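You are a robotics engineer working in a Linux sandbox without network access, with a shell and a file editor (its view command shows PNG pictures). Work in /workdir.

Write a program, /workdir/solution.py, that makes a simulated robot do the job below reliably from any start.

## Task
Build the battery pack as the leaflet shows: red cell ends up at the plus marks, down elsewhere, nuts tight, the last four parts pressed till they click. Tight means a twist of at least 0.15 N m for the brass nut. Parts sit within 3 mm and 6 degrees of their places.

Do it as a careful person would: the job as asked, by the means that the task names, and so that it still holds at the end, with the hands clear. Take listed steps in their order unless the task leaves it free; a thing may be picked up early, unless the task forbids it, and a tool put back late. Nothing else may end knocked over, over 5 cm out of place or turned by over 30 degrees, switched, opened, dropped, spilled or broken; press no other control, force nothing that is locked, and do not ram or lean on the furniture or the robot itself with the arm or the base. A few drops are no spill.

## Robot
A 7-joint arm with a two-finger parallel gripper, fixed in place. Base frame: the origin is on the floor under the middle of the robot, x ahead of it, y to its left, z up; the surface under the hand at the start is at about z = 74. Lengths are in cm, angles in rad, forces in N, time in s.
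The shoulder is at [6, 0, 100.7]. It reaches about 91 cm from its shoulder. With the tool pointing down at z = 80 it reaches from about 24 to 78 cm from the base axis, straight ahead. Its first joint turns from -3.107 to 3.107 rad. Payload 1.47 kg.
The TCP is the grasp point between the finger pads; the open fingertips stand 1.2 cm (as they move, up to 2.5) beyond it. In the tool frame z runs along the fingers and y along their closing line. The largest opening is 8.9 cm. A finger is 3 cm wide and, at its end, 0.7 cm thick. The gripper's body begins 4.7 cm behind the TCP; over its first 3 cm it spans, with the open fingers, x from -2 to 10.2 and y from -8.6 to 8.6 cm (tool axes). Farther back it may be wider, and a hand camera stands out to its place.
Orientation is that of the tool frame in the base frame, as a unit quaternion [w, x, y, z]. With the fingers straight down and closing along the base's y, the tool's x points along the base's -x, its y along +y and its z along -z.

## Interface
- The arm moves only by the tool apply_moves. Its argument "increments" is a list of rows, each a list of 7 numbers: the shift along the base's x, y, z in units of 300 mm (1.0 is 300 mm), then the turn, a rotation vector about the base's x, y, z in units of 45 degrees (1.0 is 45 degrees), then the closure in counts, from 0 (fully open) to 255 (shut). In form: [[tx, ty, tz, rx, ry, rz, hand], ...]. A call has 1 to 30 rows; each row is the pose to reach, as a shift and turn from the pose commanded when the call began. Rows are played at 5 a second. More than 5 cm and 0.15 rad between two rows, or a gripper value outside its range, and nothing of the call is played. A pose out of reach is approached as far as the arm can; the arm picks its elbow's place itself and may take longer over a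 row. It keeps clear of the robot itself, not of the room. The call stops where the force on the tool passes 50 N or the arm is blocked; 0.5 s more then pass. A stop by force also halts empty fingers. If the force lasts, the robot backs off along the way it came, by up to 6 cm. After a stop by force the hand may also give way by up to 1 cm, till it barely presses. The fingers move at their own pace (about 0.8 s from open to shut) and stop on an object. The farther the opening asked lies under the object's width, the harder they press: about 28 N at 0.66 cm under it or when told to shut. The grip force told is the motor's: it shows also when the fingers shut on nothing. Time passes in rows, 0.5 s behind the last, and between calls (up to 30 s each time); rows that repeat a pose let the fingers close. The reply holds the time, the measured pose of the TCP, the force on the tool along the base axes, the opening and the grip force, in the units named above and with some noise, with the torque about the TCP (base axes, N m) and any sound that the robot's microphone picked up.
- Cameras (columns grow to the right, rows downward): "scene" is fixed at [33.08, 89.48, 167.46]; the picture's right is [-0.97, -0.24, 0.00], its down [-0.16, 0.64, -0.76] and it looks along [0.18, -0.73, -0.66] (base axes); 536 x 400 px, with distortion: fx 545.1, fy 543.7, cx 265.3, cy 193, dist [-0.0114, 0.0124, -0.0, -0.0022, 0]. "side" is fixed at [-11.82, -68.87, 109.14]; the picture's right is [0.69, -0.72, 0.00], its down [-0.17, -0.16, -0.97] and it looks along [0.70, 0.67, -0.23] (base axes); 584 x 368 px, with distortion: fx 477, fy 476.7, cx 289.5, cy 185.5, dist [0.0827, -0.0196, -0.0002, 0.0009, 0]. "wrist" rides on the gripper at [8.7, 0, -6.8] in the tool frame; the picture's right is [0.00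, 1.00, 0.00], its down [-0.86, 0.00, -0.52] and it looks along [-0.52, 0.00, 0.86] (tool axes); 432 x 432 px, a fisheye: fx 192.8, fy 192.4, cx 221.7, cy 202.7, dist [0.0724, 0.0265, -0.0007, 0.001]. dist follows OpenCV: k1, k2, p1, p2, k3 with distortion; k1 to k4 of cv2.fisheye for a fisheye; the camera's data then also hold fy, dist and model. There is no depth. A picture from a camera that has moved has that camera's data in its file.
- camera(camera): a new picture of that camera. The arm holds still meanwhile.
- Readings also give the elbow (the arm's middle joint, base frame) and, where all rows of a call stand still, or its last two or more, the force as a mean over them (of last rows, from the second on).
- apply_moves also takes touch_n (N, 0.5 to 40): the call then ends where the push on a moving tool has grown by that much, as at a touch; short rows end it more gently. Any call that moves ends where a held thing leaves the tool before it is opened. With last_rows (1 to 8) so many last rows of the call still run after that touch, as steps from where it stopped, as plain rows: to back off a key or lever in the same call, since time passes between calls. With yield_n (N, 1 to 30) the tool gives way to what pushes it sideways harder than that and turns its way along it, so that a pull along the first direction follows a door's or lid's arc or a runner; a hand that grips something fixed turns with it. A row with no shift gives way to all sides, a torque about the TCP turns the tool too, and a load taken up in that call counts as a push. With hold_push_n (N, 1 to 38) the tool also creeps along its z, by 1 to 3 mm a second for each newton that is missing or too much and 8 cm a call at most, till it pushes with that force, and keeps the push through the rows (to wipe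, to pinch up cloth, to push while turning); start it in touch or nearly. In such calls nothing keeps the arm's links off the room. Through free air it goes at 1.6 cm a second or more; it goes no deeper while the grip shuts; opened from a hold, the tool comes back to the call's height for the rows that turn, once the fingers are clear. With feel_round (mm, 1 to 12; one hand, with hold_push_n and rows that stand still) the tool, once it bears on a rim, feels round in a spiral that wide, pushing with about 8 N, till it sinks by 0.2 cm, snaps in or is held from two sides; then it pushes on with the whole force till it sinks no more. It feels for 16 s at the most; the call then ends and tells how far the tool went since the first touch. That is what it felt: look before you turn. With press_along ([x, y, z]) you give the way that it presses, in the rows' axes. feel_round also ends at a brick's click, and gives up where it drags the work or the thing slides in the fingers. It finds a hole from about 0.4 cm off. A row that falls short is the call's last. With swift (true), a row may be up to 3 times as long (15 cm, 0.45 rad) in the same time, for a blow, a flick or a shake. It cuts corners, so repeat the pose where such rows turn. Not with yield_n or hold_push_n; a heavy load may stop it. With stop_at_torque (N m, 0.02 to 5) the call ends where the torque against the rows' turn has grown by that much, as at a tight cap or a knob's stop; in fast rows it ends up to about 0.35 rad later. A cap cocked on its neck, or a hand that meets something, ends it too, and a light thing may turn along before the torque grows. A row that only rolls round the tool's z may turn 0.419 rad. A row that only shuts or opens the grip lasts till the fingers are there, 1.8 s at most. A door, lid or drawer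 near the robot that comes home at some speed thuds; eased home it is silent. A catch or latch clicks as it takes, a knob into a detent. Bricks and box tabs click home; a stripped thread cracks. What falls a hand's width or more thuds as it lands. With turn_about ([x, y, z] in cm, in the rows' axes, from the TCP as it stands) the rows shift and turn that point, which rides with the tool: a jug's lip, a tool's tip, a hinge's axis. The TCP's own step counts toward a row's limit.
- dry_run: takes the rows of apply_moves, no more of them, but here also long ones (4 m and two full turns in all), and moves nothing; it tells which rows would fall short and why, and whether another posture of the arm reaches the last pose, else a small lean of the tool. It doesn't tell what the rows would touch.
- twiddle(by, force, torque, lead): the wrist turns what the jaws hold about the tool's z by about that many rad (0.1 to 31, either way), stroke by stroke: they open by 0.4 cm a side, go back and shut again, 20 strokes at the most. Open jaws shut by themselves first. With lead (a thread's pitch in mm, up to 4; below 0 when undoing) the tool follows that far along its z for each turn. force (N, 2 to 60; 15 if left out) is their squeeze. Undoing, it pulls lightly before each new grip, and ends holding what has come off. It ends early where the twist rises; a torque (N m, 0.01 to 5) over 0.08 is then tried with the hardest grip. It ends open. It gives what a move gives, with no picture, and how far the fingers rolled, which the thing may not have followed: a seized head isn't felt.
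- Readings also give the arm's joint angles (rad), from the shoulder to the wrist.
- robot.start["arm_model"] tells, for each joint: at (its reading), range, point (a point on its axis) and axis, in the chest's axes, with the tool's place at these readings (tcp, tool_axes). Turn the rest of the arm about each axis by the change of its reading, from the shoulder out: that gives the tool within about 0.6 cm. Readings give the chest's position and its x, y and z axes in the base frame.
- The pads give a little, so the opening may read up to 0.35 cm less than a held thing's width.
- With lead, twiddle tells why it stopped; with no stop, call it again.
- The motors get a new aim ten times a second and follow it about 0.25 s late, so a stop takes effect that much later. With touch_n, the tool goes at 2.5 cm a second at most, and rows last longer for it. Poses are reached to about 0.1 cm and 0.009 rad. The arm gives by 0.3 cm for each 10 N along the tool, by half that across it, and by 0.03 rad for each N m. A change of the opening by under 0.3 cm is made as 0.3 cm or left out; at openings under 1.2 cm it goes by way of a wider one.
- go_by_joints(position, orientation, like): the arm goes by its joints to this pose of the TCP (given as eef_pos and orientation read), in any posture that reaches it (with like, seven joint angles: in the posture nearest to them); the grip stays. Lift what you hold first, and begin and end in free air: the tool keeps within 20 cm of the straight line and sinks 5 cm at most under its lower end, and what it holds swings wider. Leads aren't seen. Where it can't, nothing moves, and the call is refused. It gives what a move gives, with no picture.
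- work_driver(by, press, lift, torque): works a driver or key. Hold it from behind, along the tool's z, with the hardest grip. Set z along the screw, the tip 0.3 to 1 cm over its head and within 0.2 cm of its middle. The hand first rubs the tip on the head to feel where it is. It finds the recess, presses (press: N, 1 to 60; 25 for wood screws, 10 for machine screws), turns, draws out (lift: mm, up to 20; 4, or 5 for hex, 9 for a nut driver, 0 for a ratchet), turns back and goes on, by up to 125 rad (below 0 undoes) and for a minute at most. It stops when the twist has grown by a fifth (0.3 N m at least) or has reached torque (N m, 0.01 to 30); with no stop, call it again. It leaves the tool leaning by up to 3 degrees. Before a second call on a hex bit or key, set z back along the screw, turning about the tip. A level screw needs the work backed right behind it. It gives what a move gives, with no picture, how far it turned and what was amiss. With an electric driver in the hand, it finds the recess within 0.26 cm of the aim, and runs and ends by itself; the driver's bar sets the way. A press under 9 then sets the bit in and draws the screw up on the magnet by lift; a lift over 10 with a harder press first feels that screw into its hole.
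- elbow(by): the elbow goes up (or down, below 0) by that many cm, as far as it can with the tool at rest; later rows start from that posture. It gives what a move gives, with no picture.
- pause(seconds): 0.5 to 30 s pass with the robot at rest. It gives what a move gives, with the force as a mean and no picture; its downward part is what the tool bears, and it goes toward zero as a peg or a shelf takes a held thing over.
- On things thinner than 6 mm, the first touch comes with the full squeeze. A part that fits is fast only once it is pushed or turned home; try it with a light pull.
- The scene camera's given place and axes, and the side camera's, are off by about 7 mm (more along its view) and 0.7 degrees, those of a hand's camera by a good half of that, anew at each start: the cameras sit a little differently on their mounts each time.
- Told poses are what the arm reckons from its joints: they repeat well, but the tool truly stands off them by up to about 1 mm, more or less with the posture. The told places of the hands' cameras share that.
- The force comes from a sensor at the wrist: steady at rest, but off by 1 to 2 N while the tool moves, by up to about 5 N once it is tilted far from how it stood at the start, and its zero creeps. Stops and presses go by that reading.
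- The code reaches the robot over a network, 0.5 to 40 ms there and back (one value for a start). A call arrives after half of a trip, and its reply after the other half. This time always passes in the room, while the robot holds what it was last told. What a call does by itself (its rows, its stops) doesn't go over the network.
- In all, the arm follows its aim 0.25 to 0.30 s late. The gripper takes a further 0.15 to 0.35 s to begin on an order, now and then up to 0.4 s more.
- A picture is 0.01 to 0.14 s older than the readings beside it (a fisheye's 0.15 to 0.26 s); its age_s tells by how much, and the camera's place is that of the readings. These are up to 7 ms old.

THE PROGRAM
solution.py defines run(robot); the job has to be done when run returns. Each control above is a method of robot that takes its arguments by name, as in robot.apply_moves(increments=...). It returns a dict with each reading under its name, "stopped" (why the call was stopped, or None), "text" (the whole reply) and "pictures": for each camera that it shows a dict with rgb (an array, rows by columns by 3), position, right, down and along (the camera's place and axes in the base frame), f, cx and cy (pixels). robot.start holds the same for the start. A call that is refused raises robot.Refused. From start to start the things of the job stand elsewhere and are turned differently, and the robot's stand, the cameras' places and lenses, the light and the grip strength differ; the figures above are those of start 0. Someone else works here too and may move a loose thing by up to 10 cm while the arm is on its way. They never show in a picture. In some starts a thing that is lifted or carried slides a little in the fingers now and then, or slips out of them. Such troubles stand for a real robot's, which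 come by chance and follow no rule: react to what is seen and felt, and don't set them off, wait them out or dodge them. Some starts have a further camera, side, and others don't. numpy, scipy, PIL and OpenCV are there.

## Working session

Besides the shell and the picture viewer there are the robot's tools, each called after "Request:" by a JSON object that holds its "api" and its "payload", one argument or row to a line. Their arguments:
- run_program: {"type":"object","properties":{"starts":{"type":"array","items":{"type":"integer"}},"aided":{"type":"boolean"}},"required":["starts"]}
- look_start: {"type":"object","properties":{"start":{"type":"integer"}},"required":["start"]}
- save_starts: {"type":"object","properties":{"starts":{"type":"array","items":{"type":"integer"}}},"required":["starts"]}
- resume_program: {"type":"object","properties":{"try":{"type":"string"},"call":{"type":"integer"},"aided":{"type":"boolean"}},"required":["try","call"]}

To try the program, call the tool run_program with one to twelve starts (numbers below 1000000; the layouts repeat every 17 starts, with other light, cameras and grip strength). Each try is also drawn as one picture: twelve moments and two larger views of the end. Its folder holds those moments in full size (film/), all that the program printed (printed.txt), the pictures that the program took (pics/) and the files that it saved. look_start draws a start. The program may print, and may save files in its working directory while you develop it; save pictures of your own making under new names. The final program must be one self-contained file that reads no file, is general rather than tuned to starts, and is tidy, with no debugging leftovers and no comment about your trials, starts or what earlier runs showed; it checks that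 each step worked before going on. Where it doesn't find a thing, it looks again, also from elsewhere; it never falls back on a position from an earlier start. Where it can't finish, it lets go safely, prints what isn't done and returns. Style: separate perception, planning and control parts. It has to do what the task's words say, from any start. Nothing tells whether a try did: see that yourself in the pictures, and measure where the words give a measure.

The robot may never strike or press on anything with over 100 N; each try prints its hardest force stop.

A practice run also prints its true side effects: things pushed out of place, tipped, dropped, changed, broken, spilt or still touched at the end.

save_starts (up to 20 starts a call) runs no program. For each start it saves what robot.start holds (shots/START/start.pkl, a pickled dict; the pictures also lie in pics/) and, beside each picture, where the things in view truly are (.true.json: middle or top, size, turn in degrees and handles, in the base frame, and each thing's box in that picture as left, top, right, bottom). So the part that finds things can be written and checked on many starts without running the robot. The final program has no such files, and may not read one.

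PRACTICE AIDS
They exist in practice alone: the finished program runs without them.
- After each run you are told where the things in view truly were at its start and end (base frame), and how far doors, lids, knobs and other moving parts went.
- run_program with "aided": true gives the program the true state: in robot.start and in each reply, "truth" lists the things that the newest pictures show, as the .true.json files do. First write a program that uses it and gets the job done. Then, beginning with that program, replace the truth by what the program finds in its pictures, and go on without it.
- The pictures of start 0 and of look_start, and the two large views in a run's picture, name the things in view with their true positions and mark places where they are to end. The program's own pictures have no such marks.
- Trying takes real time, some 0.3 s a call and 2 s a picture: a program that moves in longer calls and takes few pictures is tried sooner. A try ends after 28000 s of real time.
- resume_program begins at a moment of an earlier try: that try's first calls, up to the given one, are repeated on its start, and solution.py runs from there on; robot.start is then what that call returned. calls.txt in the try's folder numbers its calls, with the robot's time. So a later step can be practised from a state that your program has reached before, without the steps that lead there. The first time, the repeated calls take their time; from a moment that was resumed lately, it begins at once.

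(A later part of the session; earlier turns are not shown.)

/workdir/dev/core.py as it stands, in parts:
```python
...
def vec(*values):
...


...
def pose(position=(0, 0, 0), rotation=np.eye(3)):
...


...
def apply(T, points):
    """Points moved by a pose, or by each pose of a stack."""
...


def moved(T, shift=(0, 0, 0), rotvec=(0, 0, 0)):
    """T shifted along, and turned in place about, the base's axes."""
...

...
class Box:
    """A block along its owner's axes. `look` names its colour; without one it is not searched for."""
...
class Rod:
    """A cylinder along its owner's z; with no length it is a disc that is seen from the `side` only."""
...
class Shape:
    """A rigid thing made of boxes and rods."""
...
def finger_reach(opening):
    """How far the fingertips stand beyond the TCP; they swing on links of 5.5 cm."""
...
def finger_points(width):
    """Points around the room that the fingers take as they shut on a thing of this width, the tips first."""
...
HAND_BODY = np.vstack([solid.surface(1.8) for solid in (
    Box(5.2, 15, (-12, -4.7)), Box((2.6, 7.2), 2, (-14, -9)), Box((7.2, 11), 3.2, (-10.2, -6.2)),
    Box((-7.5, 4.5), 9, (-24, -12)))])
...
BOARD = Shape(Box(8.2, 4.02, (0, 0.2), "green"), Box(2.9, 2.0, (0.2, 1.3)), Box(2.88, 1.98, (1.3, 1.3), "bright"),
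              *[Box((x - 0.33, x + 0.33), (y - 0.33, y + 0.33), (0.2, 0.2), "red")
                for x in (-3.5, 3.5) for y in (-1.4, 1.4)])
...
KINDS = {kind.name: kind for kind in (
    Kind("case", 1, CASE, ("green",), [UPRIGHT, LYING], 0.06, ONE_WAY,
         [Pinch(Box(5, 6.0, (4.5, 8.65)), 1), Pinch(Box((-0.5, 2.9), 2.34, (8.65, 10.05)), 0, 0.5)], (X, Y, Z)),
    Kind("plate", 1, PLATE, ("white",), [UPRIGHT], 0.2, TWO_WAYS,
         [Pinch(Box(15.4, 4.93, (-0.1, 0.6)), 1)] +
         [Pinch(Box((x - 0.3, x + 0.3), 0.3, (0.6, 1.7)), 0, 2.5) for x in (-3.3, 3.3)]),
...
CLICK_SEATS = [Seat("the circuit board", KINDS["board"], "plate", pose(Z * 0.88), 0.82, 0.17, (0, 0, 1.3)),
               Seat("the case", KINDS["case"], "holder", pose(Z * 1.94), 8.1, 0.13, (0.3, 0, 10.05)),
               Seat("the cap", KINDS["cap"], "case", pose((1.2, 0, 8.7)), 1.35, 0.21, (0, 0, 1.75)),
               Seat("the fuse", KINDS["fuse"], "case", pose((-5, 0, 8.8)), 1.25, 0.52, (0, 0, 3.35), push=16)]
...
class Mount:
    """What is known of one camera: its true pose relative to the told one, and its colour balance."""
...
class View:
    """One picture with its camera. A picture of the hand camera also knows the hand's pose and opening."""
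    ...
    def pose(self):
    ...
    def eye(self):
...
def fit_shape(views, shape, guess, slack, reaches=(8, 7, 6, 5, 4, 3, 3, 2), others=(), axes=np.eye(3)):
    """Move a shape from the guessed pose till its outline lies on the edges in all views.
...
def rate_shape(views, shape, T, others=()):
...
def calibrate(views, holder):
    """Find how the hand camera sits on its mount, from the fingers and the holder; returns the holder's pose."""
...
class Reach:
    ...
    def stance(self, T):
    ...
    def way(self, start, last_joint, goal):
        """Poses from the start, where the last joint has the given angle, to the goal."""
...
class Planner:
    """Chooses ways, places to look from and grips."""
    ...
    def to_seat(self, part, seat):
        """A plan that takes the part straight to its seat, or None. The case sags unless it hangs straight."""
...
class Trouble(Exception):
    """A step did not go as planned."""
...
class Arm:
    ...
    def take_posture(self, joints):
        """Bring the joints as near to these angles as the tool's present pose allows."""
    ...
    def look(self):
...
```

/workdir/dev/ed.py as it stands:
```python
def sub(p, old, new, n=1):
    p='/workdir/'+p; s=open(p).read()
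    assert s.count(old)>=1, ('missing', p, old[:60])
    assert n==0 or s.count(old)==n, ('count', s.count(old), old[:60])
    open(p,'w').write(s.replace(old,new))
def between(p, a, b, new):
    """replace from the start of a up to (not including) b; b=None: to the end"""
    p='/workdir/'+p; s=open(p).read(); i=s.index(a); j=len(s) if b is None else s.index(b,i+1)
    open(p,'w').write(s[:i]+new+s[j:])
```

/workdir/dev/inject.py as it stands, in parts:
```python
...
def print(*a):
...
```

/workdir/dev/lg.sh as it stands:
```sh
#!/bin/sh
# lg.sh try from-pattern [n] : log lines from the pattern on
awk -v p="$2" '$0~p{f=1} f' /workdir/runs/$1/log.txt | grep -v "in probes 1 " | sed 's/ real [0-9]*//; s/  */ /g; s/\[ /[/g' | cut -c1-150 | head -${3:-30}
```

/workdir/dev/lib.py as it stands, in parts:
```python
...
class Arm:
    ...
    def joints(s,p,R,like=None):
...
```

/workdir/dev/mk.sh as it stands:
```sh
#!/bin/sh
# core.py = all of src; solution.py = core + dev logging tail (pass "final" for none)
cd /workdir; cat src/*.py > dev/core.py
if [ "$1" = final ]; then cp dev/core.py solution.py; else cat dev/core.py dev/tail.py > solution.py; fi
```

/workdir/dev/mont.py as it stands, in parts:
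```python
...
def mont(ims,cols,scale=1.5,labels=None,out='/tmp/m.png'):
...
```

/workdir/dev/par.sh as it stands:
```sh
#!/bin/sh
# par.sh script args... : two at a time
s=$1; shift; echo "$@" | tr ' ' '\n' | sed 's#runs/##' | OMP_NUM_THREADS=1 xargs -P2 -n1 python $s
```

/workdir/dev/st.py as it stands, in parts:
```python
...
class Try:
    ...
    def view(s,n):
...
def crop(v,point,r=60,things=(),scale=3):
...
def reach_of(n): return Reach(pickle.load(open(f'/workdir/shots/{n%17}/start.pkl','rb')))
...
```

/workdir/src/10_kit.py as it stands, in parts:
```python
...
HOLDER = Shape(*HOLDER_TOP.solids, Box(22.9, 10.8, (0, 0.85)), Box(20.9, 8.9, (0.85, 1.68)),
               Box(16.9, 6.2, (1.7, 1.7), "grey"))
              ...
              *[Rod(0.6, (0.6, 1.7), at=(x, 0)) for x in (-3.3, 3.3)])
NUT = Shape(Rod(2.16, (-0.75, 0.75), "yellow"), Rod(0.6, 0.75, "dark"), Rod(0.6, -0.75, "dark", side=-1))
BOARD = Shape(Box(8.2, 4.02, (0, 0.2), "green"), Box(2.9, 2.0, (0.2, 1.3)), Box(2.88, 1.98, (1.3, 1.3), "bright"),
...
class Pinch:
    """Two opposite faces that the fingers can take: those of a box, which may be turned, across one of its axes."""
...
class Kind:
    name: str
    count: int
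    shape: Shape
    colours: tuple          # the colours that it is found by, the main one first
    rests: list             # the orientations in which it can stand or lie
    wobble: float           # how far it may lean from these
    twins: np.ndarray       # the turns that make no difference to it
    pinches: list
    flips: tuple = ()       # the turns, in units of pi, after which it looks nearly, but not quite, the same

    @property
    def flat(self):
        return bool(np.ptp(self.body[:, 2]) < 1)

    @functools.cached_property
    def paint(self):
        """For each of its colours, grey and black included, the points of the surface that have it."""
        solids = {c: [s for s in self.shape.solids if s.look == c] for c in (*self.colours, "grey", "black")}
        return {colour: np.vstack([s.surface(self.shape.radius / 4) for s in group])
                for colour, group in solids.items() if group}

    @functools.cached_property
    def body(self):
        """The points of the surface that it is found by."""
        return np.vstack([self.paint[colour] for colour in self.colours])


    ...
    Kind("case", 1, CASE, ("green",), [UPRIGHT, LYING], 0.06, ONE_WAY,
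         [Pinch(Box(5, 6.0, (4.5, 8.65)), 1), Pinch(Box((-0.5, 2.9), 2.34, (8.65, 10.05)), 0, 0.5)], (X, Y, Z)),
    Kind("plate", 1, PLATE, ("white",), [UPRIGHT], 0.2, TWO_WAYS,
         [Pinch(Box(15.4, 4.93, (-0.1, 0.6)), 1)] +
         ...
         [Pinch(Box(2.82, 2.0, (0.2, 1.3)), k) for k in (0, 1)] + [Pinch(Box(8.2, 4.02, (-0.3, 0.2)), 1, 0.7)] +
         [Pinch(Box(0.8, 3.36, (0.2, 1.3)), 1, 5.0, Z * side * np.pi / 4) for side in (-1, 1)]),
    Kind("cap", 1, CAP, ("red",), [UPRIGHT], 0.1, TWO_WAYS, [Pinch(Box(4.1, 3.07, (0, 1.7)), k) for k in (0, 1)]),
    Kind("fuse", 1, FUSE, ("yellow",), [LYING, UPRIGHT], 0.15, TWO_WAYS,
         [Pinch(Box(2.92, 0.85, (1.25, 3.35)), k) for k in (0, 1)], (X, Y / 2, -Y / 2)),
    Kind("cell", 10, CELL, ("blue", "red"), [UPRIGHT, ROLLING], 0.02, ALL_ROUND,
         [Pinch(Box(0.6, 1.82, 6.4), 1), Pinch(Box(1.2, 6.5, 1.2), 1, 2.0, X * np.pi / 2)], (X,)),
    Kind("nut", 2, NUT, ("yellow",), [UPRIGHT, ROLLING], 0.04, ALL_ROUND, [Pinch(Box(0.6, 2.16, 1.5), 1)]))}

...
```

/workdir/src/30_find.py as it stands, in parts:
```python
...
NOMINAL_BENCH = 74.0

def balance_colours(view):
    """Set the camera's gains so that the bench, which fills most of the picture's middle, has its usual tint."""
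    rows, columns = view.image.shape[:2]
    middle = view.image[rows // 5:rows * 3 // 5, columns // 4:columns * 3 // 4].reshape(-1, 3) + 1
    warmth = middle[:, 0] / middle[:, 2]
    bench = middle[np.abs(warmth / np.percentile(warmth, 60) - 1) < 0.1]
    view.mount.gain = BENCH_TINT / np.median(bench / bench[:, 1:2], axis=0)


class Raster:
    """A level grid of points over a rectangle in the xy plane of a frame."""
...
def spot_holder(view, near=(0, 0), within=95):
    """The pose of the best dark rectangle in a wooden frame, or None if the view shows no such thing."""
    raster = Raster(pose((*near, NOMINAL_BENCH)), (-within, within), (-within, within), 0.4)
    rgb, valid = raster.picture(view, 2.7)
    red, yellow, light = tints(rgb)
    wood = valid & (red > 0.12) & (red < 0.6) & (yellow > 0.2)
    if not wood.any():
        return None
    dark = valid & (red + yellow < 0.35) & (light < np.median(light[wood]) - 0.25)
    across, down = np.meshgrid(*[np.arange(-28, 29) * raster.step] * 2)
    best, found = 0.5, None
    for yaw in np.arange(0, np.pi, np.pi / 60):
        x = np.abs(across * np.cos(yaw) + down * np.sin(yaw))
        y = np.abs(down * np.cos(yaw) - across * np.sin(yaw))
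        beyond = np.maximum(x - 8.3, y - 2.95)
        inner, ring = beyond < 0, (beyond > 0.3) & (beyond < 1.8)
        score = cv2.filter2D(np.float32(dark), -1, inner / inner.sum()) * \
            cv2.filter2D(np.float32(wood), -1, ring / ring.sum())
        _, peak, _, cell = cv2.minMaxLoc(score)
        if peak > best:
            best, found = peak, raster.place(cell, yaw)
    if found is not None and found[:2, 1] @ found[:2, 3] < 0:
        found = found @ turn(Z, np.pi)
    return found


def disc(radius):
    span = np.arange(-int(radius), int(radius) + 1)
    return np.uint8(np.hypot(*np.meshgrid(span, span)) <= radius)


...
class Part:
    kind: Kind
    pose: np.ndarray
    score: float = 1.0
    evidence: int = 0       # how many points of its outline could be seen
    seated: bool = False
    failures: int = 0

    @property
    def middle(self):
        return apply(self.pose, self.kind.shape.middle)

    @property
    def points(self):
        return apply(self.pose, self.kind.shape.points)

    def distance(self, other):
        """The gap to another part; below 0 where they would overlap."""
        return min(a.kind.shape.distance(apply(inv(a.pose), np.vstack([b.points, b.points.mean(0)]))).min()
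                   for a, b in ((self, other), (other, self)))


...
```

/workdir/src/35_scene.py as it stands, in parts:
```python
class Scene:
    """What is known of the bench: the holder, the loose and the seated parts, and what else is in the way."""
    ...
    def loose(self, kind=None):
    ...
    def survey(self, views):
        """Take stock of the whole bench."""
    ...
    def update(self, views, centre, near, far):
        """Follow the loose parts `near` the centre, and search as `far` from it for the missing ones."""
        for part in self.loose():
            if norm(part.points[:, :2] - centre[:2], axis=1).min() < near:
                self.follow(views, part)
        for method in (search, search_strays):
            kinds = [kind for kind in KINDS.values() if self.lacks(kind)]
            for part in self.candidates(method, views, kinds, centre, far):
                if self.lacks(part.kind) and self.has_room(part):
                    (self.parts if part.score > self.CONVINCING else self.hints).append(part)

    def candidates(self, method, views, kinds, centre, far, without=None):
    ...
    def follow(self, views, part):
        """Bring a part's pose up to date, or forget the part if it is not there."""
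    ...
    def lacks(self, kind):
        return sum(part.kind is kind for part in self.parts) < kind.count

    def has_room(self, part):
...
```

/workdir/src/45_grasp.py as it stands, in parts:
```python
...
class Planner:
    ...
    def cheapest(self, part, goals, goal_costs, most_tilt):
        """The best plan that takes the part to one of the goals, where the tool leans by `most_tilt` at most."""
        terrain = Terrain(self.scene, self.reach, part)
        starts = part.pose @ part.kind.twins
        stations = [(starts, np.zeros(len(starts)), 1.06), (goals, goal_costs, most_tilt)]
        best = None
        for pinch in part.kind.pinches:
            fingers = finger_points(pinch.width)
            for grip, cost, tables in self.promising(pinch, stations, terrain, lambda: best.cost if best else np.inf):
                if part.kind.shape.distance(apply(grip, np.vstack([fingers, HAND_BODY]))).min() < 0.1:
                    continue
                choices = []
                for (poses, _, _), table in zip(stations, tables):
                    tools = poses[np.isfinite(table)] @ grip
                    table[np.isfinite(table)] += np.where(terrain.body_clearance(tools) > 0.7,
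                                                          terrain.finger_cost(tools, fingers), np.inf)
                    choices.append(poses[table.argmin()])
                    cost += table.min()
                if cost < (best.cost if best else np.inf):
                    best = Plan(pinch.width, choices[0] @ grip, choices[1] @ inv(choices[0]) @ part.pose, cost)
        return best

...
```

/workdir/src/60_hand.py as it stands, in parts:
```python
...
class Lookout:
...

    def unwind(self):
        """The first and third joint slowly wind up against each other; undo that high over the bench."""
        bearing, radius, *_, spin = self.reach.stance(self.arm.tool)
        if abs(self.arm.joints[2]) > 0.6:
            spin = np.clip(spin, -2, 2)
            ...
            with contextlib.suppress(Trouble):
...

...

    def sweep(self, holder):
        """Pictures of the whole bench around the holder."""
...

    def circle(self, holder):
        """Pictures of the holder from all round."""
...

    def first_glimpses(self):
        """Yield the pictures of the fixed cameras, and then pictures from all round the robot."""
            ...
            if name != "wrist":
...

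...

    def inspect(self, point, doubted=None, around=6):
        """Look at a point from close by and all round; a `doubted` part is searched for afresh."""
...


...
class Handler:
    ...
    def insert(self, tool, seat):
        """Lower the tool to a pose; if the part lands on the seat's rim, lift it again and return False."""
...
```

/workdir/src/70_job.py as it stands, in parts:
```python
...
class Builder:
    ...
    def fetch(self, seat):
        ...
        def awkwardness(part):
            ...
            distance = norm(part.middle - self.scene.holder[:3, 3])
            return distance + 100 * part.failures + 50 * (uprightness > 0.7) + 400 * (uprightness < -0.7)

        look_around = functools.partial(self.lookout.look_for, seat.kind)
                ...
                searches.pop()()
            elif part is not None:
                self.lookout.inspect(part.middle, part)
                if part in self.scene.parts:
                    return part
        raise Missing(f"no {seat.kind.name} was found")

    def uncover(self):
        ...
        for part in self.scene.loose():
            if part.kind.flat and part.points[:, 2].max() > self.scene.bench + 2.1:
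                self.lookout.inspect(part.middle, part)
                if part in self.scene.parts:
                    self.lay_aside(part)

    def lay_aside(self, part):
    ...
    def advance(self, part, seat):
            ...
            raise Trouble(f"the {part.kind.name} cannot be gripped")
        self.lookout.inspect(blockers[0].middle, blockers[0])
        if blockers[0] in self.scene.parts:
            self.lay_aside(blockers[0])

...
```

View /tmp/m.png

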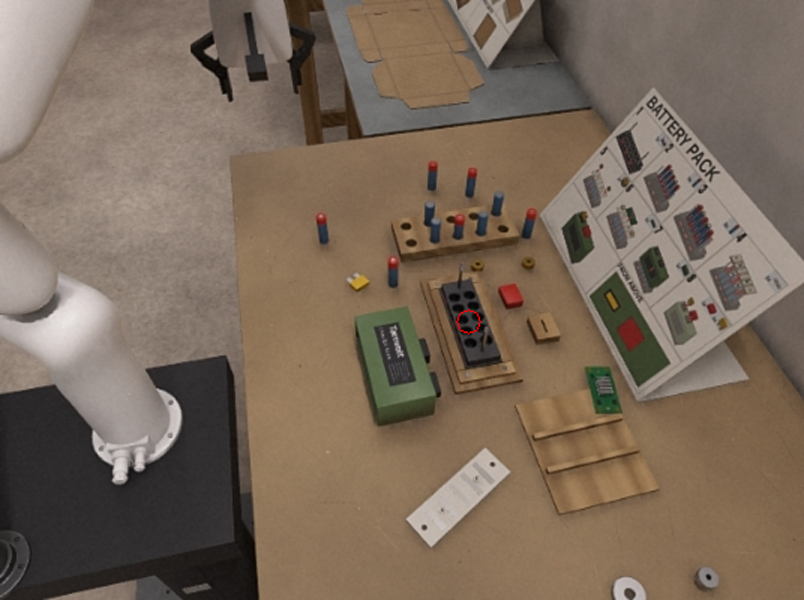

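```bash
cd /workdir && cat > /tmp/e.py <<'EOF'
import sys; sys.path.insert(0,'dev')
from ed import *
sub('src/10_kit.py','''NUT = Shape(Rod(2.16, (-0.75, 0.75), "yellow"), Rod(0.6, 0.75, "dark"), Rod(0.6, -0.75, "dark", side=-1))''',
'''NUT = Shape(Rod(2.22, (-0.38, 0.75), "yellow"), Rod(1.2, (-0.72, -0.38), "yellow"),
            Rod(0.62, 0.75, "dark"), Rod(0.62, -0.72, "dark", side=-1))''')
sub('src/10_kit.py','[Pinch(Box(0.6, 2.16, 1.5), 1)]','[Pinch(Box(0.6, 2.22, (-0.6, 0.75)), 1)]')
sub('src/10_kit.py','''but not quite, the same
''','''but not quite, the same
    sure: float = 0.72      # how well it fits from close by, unlike things that only resemble it
''')
sub('src/10_kit.py','''0, 0.5)], (X, Y, Z)),''','''0, 0.5)],
         flips=(X, Y, Z), sure=0.5),''')
sub('src/10_kit.py','''for side in (-1, 1)]),''','''for side in (-1, 1)], sure=0.6),''')
sub('src/10_kit.py','''], (X, Y / 2, -Y / 2)),''','''], flips=(X, Y / 2, -Y / 2)),''')
sub('src/10_kit.py','''X * np.pi / 2)], (X,)),''','''X * np.pi / 2)], flips=(X,), sure=0.5),''')
sub('src/30_find.py','''    seated: bool = False
''','''    suspect: bool = False   # whether it may be some other thing
    seated: bool = False
''')
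sub('src/35_scene.py','sum(part.kind is kind for part','sum(part.kind is kind and not part.suspect for part')
sub('src/35_scene.py','''                if self.lacks(part.kind) and self.has_room(part):
                    (self.parts if part.score > self.CONVINCING else self.hints).append(part)
''','''                if self.has_room(part):
                    (self.parts if self.lacks(part.kind) and part.score > self.CONVINCING else self.hints).append(part)
''')
sub('src/30_find.py','''    raster = Raster(pose((*near, NOMINAL_BENCH)), (-within''','''    balance_colours(view)
    raster = Raster(pose((*near, NOMINAL_BENCH)), (-within''')
sub('src/30_find.py','''def disc(radius):''','''def confirm_holder(view):
    """The holder's rough pose, if its whole outline shows in a view of the hand camera; else None."""
    guess = spot_holder(view, view.eye[:2], 40)
    if guess is None:
        return None
    fit = fit_shape([view], HOLDER, guess, [1, 1, 1, 0.02, 0.02, 0.1], (10, 8, 7, 6, 5, 4, 3, 2))
    return guess if fit.score > 0.5 else None


def disc(radius):''')
between('src/60_hand.py','    def unwind(self):','    def sweep(','''    def fly(self, tool):
        """Go up, and then to a pose high over the bench."""
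        rise = moved(self.arm.tool, Z * max(0, tool[2, 3] - self.arm.tool[2, 3]))
        self.arm.follow(self.reach.way(rise, self.arm.joints[6], tool), 4.0)

    def unwind(self):
        """The first and third joint can wind up against each other, which shortens the reach; undo that."""
        bearing, radius, *_, spin = self.reach.stance(self.arm.tool)
        if abs(self.arm.joints[2]) > 0.6:
            spin = np.clip(spin, -2, 2)
            self.fly(self.reach.tool(bearing, np.clip(radius, 45, 55), NOMINAL_BENCH + 28, spin=spin))
            with contextlib.suppress(Trouble):
                self.arm.take_posture(vec(bearing, 0.2, 0, 1.7, 0, 1.3, -spin))

    def look_from(self, tools):
        views = []
        for tool in tools:
            self.fly(tool)
            views.append(self.arm.look())
        return views

''')
between('src/60_hand.py','    def first_glimpses(self):','    def inspect(','''    def holder_guesses(self):
        """Yield where the hand camera sees the holder; it looks where the fixed cameras point to, then all round."""
        hints = [spot_holder(View(picture, Mount())) for name, picture in self.arm.robot.start["pictures"].items()
                 if name != "wrist"]
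        bearings = [self.reach.bearing(hint[:3, 3]) + vec(-0.4, 0.4, 0) for hint in hints if hint is not None]
        bearings.append(self.reach.bearing(self.arm.tool[:3, 3]) + vec(0, 0.5, 1, -0.5, -1))
        for bearing in np.concatenate(bearings):
            self.fly(self.reach.tool(bearing, 45, NOMINAL_BENCH + 30, lean=0.15))
            guess = confirm_holder(self.arm.look())
            if guess is not None:
                yield guess

    def find_holder(self):
        """Find the holder, calibrate the hand camera on it, and take stock of the bench."""
        self.unwind()
        for guess in self.holder_guesses():
            views = self.sweep(guess)
            close = self.circle(guess)
            for holder in itertools.chain(map(confirm_holder, close), [guess]):
                if holder is not None:
                    holder = calibrate(close + views, holder)
                    if rate_shape(close, HOLDER, holder).score > 0.65:
                        self.scene = Scene(holder)
                        self.planner = Planner(self.scene, self.reach)
                        return self.scene.survey(close + views)
        raise Trouble("the holder was not found")

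    def look_for(self, kind):
        """Take stock of the bench anew, and then look closely at whatever resembles a missing part."""
        scene, known = self.scene, self.scene.loose(kind)
        self.unwind()
        scene.survey(self.sweep(scene.holder))
        for part in scene.loose(kind):
            if part not in known:
                self.examine(part)
        spots = [hint.middle for hint in scene.hints if hint.kind is kind][:6] + [scene.holder[:3, 3]]
        for index, spot in enumerate(spots):
            if scene.lacks(kind) and all(norm((spot - earlier)[:2]) > 4 for earlier in spots[:index]):
                self.inspect(spot)

    def examine(self, part):
        """Look closely at a part before it is taken; returns whether it is still there."""
        if part in self.scene.parts:
            self.inspect(part.middle, part)
            part.suspect = part.score < part.kind.sure
        return part in self.scene.parts

''')
sub('src/70_job.py','''            return distance + 100 * part.failures + 50 * (uprightness > 0.7) + 400 * (uprightness < -0.7)
''','''            unfit = part.suspect or uprightness < -0.7
            return distance + 100 * part.failures + 50 * (uprightness > 0.7) + 400 * unfit
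''')
sub('src/70_job.py','''            elif part is not None:
                self.lookout.inspect(part.middle, part)
                if part in self.scene.parts:
                    return part
''','''            elif part is not None:
                last_resort = part.suspect
                if self.lookout.examine(part) and (last_resort or not part.suspect):
                    return part
''')
sub('src/70_job.py','''            if part.kind.flat and part.points[:, 2].max() > self.scene.bench + 2.1:
                self.lookout.inspect(part.middle, part)
                if part in self.scene.parts:
                    self.lay_aside(part)
''','''            if part.kind.flat and part.points[:, 2].max() > self.scene.bench + 2.1 and self.lookout.examine(part):
                self.lay_aside(part)
''')
sub('src/70_job.py','''        self.lookout.inspect(blockers[0].middle, blockers[0])
        if blockers[0] in self.scene.parts:
''','''        if self.lookout.examine(blockers[0]):
''')
EOF
python /tmp/e.py; sh dev/mk.sh; sh dev/lg.sh 035_start82 "transfer board" 8;  grep -B2 -m1 "transfer board" runs/035_start82/log.txt; echo; sh dev/lg.sh 035_start80 "#154" 32; echo;  sh dev/lg.sh 035_start79 "left the tool" 14
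```

```text
1489 #150 transfer board c0.1 w2.0 tilt 0/0 to [57.59 7.94 82.82]
1506 #151 PRINT While placing the circuit board: the fingers did not get hold of the board
1523 #154 seen board [66.49 5.59 76.32] t0 err[0.09 -0.01 0.02] dt0 s0.89
1536 #157 seen board [66.5 5.58 76.31] t0 err[0.1 -0.02 0.01] dt0 s0.86
1536 #157 transfer board c0.4 w2.0 tilt 0/0 to [57.59 7.94 82.82]
1577 #162 seen board [57.6 7.94 83.41] t0 err[0. -0.06 -0.09] dt0 s0.93
1591 #162 EVENT snap None [57.62 7.94 86.43] [2.7 -0.8 27.4] 0.0
1593 #162 press True
1473 #147   screw 12.0 0.21 (0.017, True) [(-11.0, 83.1)]
1489 #150   seen board [66.43  5.59 76.33] t0 err[ 0.03 -0.01  0.03] dt0 s0.87
1489 #150 transfer board c0.1 w2.0 tilt 0/0 to [57.59  7.94 82.82] real 1196

1517 #154 seen case [53.1 -28.79 79.01] t0 err[0. -0.19 0.01] dt0 s0.63
1517 #154 transfer case c0.5 w6.0 tilt 0/0 to [57.68 -2. 75.95]
1539 #155 EVENT None stopped in row 4: the held thing left the tool; the commanded pose is now the measured one [53.07 -28.77 96.85] [0. 0.7 -0.2] 0.8
1542 #155 PRINT While placing the case: stopped in row 4: the held thing left the tool; the commanded pose is now the measured one
1556 #158 NEW case [57.09 -30. 77.93] t77 err[0.09 -0.1 -0.07] dt-1 s0.80
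1571 #161 seen case [57.07 -30.01 77.95] t78 err[0.07 -0.11 -0.05] dt0 s0.77
1571 #161 STAGE case c2.4 w3.4 tilt 12/0 to [47.54 -34.89 76.86]
1622 #166 seen case [44. -31.31 76.86] t90 err[0. -0.11 -0.14] dt-0 s0.94
1635 #169 seen case [44. -31.31 76.86] t90 err[-0. -0.11 -0.14] dt-0 s0.96
1635 #169 STAGE case c3.5 w3.4 tilt 52/37 to [44.49 -31.84 73.88]
1659 #170 EVENT thud, thud stopped in row 7: the held thing left the tool; the commanded pose is now the measured one [41.17 -26.74 93.19] [0.3 0.5 -0
1661 #170 PRINT While placing the case: stopped in row 7: the held thing left the tool; the commanded pose is now the measured one
1666 #170 unwound [-2.15 0.72 1.84] [-0.65 -0.08 0. ]
1682 #173 NEW case [34.92 -14.44 76.86] t90 err[0.02 -0.14 -0.14] dt0 s0.66
1698 #176 seen case [34.96 -14.42 76.86] t90 err[0.06 -0.12 -0.14] dt-0 s0.78
1698 #176 STAGE case c3.8 w3.4 tilt 37/53 to [44.49 -31.84 73.88]
1726 #178 hand d[-0. 0.01 0.05 0.01 0.02 0. ] t2 err[0.01 -0.3 0.04] dt2 w 3.39
1752 #181 seen case [44.49 -31.58 79.03] t0 err[0.09 -0.08 0.03] dt0 s0.76
1757 #181 unwound [0.53 0.93 -1.76] [-0.64 0.09 -0.05]
1771 #184 seen case [44.41 -31.61 78.98] t0 err[0.01 -0.11 -0.02] dt0 s0.75
1771 #184 transfer case c0.5 w6.0 tilt 0/0 to [57.68 -2. 75.95]
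1821 #189 seen case [57.66 -2.04 81. ] t0 err[0.06 -0.14 -0.1 ] dt0 s0.67
1838 #189 EVENT snap None [57.71 -2.37 88.5 ] [1.7 0.5 27.6] 0.0
1841 #189 press True
1858 #192 seen case [57.63 -2.06 80.88] t0 err[0.03 -0.16 -0.12] dt0 s0.68
1862 #192 unwound [-0.81 0.2 0.84] [-0.07 0.14 0.03]
1875 #195 seen cap [50.32 -11.93 74.69] t0 s0.91
1875 #195 transfer cap c2.3 w4.1 tilt 22/22 to [57.6 -3.26 84.78]
1924 #200 seen cap [57.63 -3.2 85.64] t1 s0.96
1940 #200 EVENT snap None [57.63 -3.19 88.85] [0.7 1.4 21.6] 0.0
1942 #200 press True
1959 #203 seen cap [57.66 -3.23 85.55] t2 s0.96

 569 #80 EVENT None stopped in row 4: the held thing left the tool; the commanded pose is now the measured one [54.91 25.28 94.08] [-0.4 0.7 -0.1] 0.0
 571 #80 PRINT While placing cell 3 of the front row: stopped in row 4: the held thing left the tool; the commanded pose is now the measured one
 588 #83 NEW cell [60.75 23.58 74.91] t90 err[-0.05 -0.02 0.01] dt0 s0.96
 595 #83 unwound [-0.09 0.3 0.66] [0.45 0.25 0.03]
 608 #86 seen cell [60.79 23.59 74.91] t90 err[-0.01 -0.01 0.01] dt-0 s0.94
 608 #86 STAGE cell c1.8 w1.8 tilt 0/0 to [46.93 28.83 74.92]
 666 #91 seen cell [46.98 28.91 74.91] t90 err[-0.02 0.01 0.01] dt0 s0.95
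 680 #94 seen cell [46.96 28.9 74.91] t90 err[-0.04 0. 0.01] dt-0 s0.95
 680 #94 transfer cell c4.2 w1.8 tilt 37/53 to [56.22 -7.02 79.83]
 706 #96 hand d[-0. -0. 0.26 -0. 0.02 -0. ] t1 err[0.14 0.09 -0.25] dt1 w 1.79
 719 #96 unwound [0.34 0.04 -0.52] [-0.05 0.03 -0.12]
 734 #99 seen cell [56.24 -7.03 78.53] t0 err[-0.06 -0.03 0.03] dt0 s0.78
 750 #102 seen cell [69.78 16.72 77.87] t180 err[-0.02 0.02 0.07] dt-0 s0.70
 750 #102 transfer cell c0.9 w1.8 tilt 0/0 to [56.23 -9.36 79.83]
```

```bash
cd /workdir && cat > /tmp/a.py <<'EOF'
import sys; sys.path.insert(0,'/workdir/dev')
from t_plan import *
t=Try('035_start82'); sc,views,tr=t.scene(150,'after'); p=sc.loose(KINDS['board'])[0]
for q in sc.parts:
    if q.kind.name in('plate','nut'): q.seated=True
R=reach_of(82); pl=Planner(sc,R).to_seat(p,CLICK_SEATS[0]); print(inv(p.pose)@pl.pick, finger_reach(2.0), finger_reach(3.1))
v=t.view(151); ims=[crop(v,p.middle,70,[],3),crop(views[0],p.middle,50,[],3)]
t2=Try('034_start63'); sc,views,tr=t2.scene(225,'after'); p=sc.loose(KINDS['board'])[0]; print([x for x in tr if 'board' in x['name']])
ims+=[crop(views[0],p.middle,50,[(BOARD,p.pose)],3)]
mont(ims,3,1)
c=t.calls[150]; print(''.join(open(t.dir+'/calls.txt').readlines()[c-3:c+7]))
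c=t.calls[157]; print(''.join(open(t.dir+'/calls.txt').readlines()[c-1:c+4]))
EOF
python /tmp/a.py
```

```text
[[-1.   -0.    0.   -0.  ]
 [-0.    1.   -0.   -0.  ]
 [-0.    0.   -1.    2.32]
 [ 0.    0.    0.    1.  ]] 2.499090833947008 2.4614558498627455
[{'name': 'circuit board', 'centre': [68.3, -8.5, 74.9], 'size': [8.2, 4.0, 1.3], 'yaw': 101.0, 'tilt': 166, 'foot_top_z': [73.7, 76.1]}]
665 1500.3 s apply_moves
666 1501.3 s pause
667 1501.4 s camera
668 1504.3 s apply_moves
669 1505.1 s apply_moves
670 1506.3 s apply_moves
671 1510.5 s apply_moves
672 1511.5 s pause
673 1511.5 s camera
674 1515.7 s apply_moves

692 1545.1 s camera
693 1547.7 s apply_moves
694 1548.9 s apply_moves
695 1553.3 s apply_moves
696 1554.5 s apply_moves
```

View /tmp/m.png

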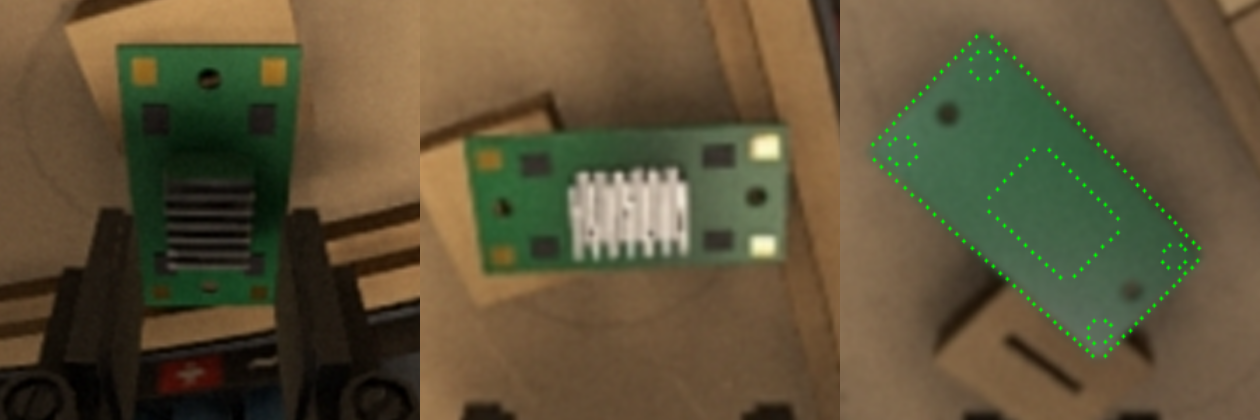

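```bash
cd /workdir && cat > /tmp/e.py <<'EOF'
import sys; sys.path.insert(0,'dev')
from ed import *
sub('src/45_grasp.py','''            fingers = finger_points(pinch.width)
            for grip''','''            fingers = finger_points(pinch.width)
            hand = np.vstack([fingers, fingers - 0.25 * Z, HAND_BODY])
            for grip''')
sub('src/45_grasp.py','apply(grip, np.vstack([fingers, HAND_BODY]))','apply(grip, hand)')
EOF
python /tmp/e.py; sh dev/mk.sh; python /tmp/a.py | head -4; sh dev/par.sh dev/t_plan.py runs/031_start3[45] runs/035_start{70,72,82,84} 2>&1 | cut -c1-250
```

```text
[[-1.   -0.    0.   -0.  ]
 [-0.    1.   -0.    0.  ]
 [-0.    0.   -1.    2.87]
 [ 0.    0.    0.    1.  ]] 2.499090833947008 2.4614558498627455
031_start35 15s case stage c2.9 w3.4 t0/0 > stage c3.7 w3.4 t37/53 > c0.5 w6.0 t0/0; fuse c3.9 w2.9 t30/60
035_start70 26s case stage c2.5 w3.4 t0/0 > stage c3.5 w3.4 t52/38 > c0.4 w6.0 t0/0; cap c1.9 w3.1 t7/8; fuse stage c2.7 w2.9 t8/8 > c3.4 w2.9 t38/52
035_start72 21s nut c4.1 w2.2 t51/38; case stage c2.5 w3.4 t0/0 > stage c3.6 w3.4 t37/53 > c0.4 w6.0 t0/0; fuse stage c2.2 w2.9 t0/0 > c3.5 w2.9 t38/52
031_start34 74s board stage c9.0 w3.4 t47/53 > c0.3 w2.0 t15/0; case stage c4.1 w3.4 t38/53 > c0.4 w6.0 t0/0; fuse stage c2.1 w2.9 t0/0 > c3.5 w2.9 t38/53
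035_start82 19s case stage c2.2 w3.4 t0/0 > stage c3.3 w3.4 t52/38 > c0.4 w6.0 t0/0; fuse stage c2.6 w2.9 t7/7 > c3.4 w2.9 t38/52
035_start84 21s case stage c3.2 w3.4 t8/8 > stage c3.9 w3.4 t52/38 > c0.5 w6.0 t0/0; fuse stage c2.2 w2.9 t0/0 > c3.4 w2.9 t38/52
```

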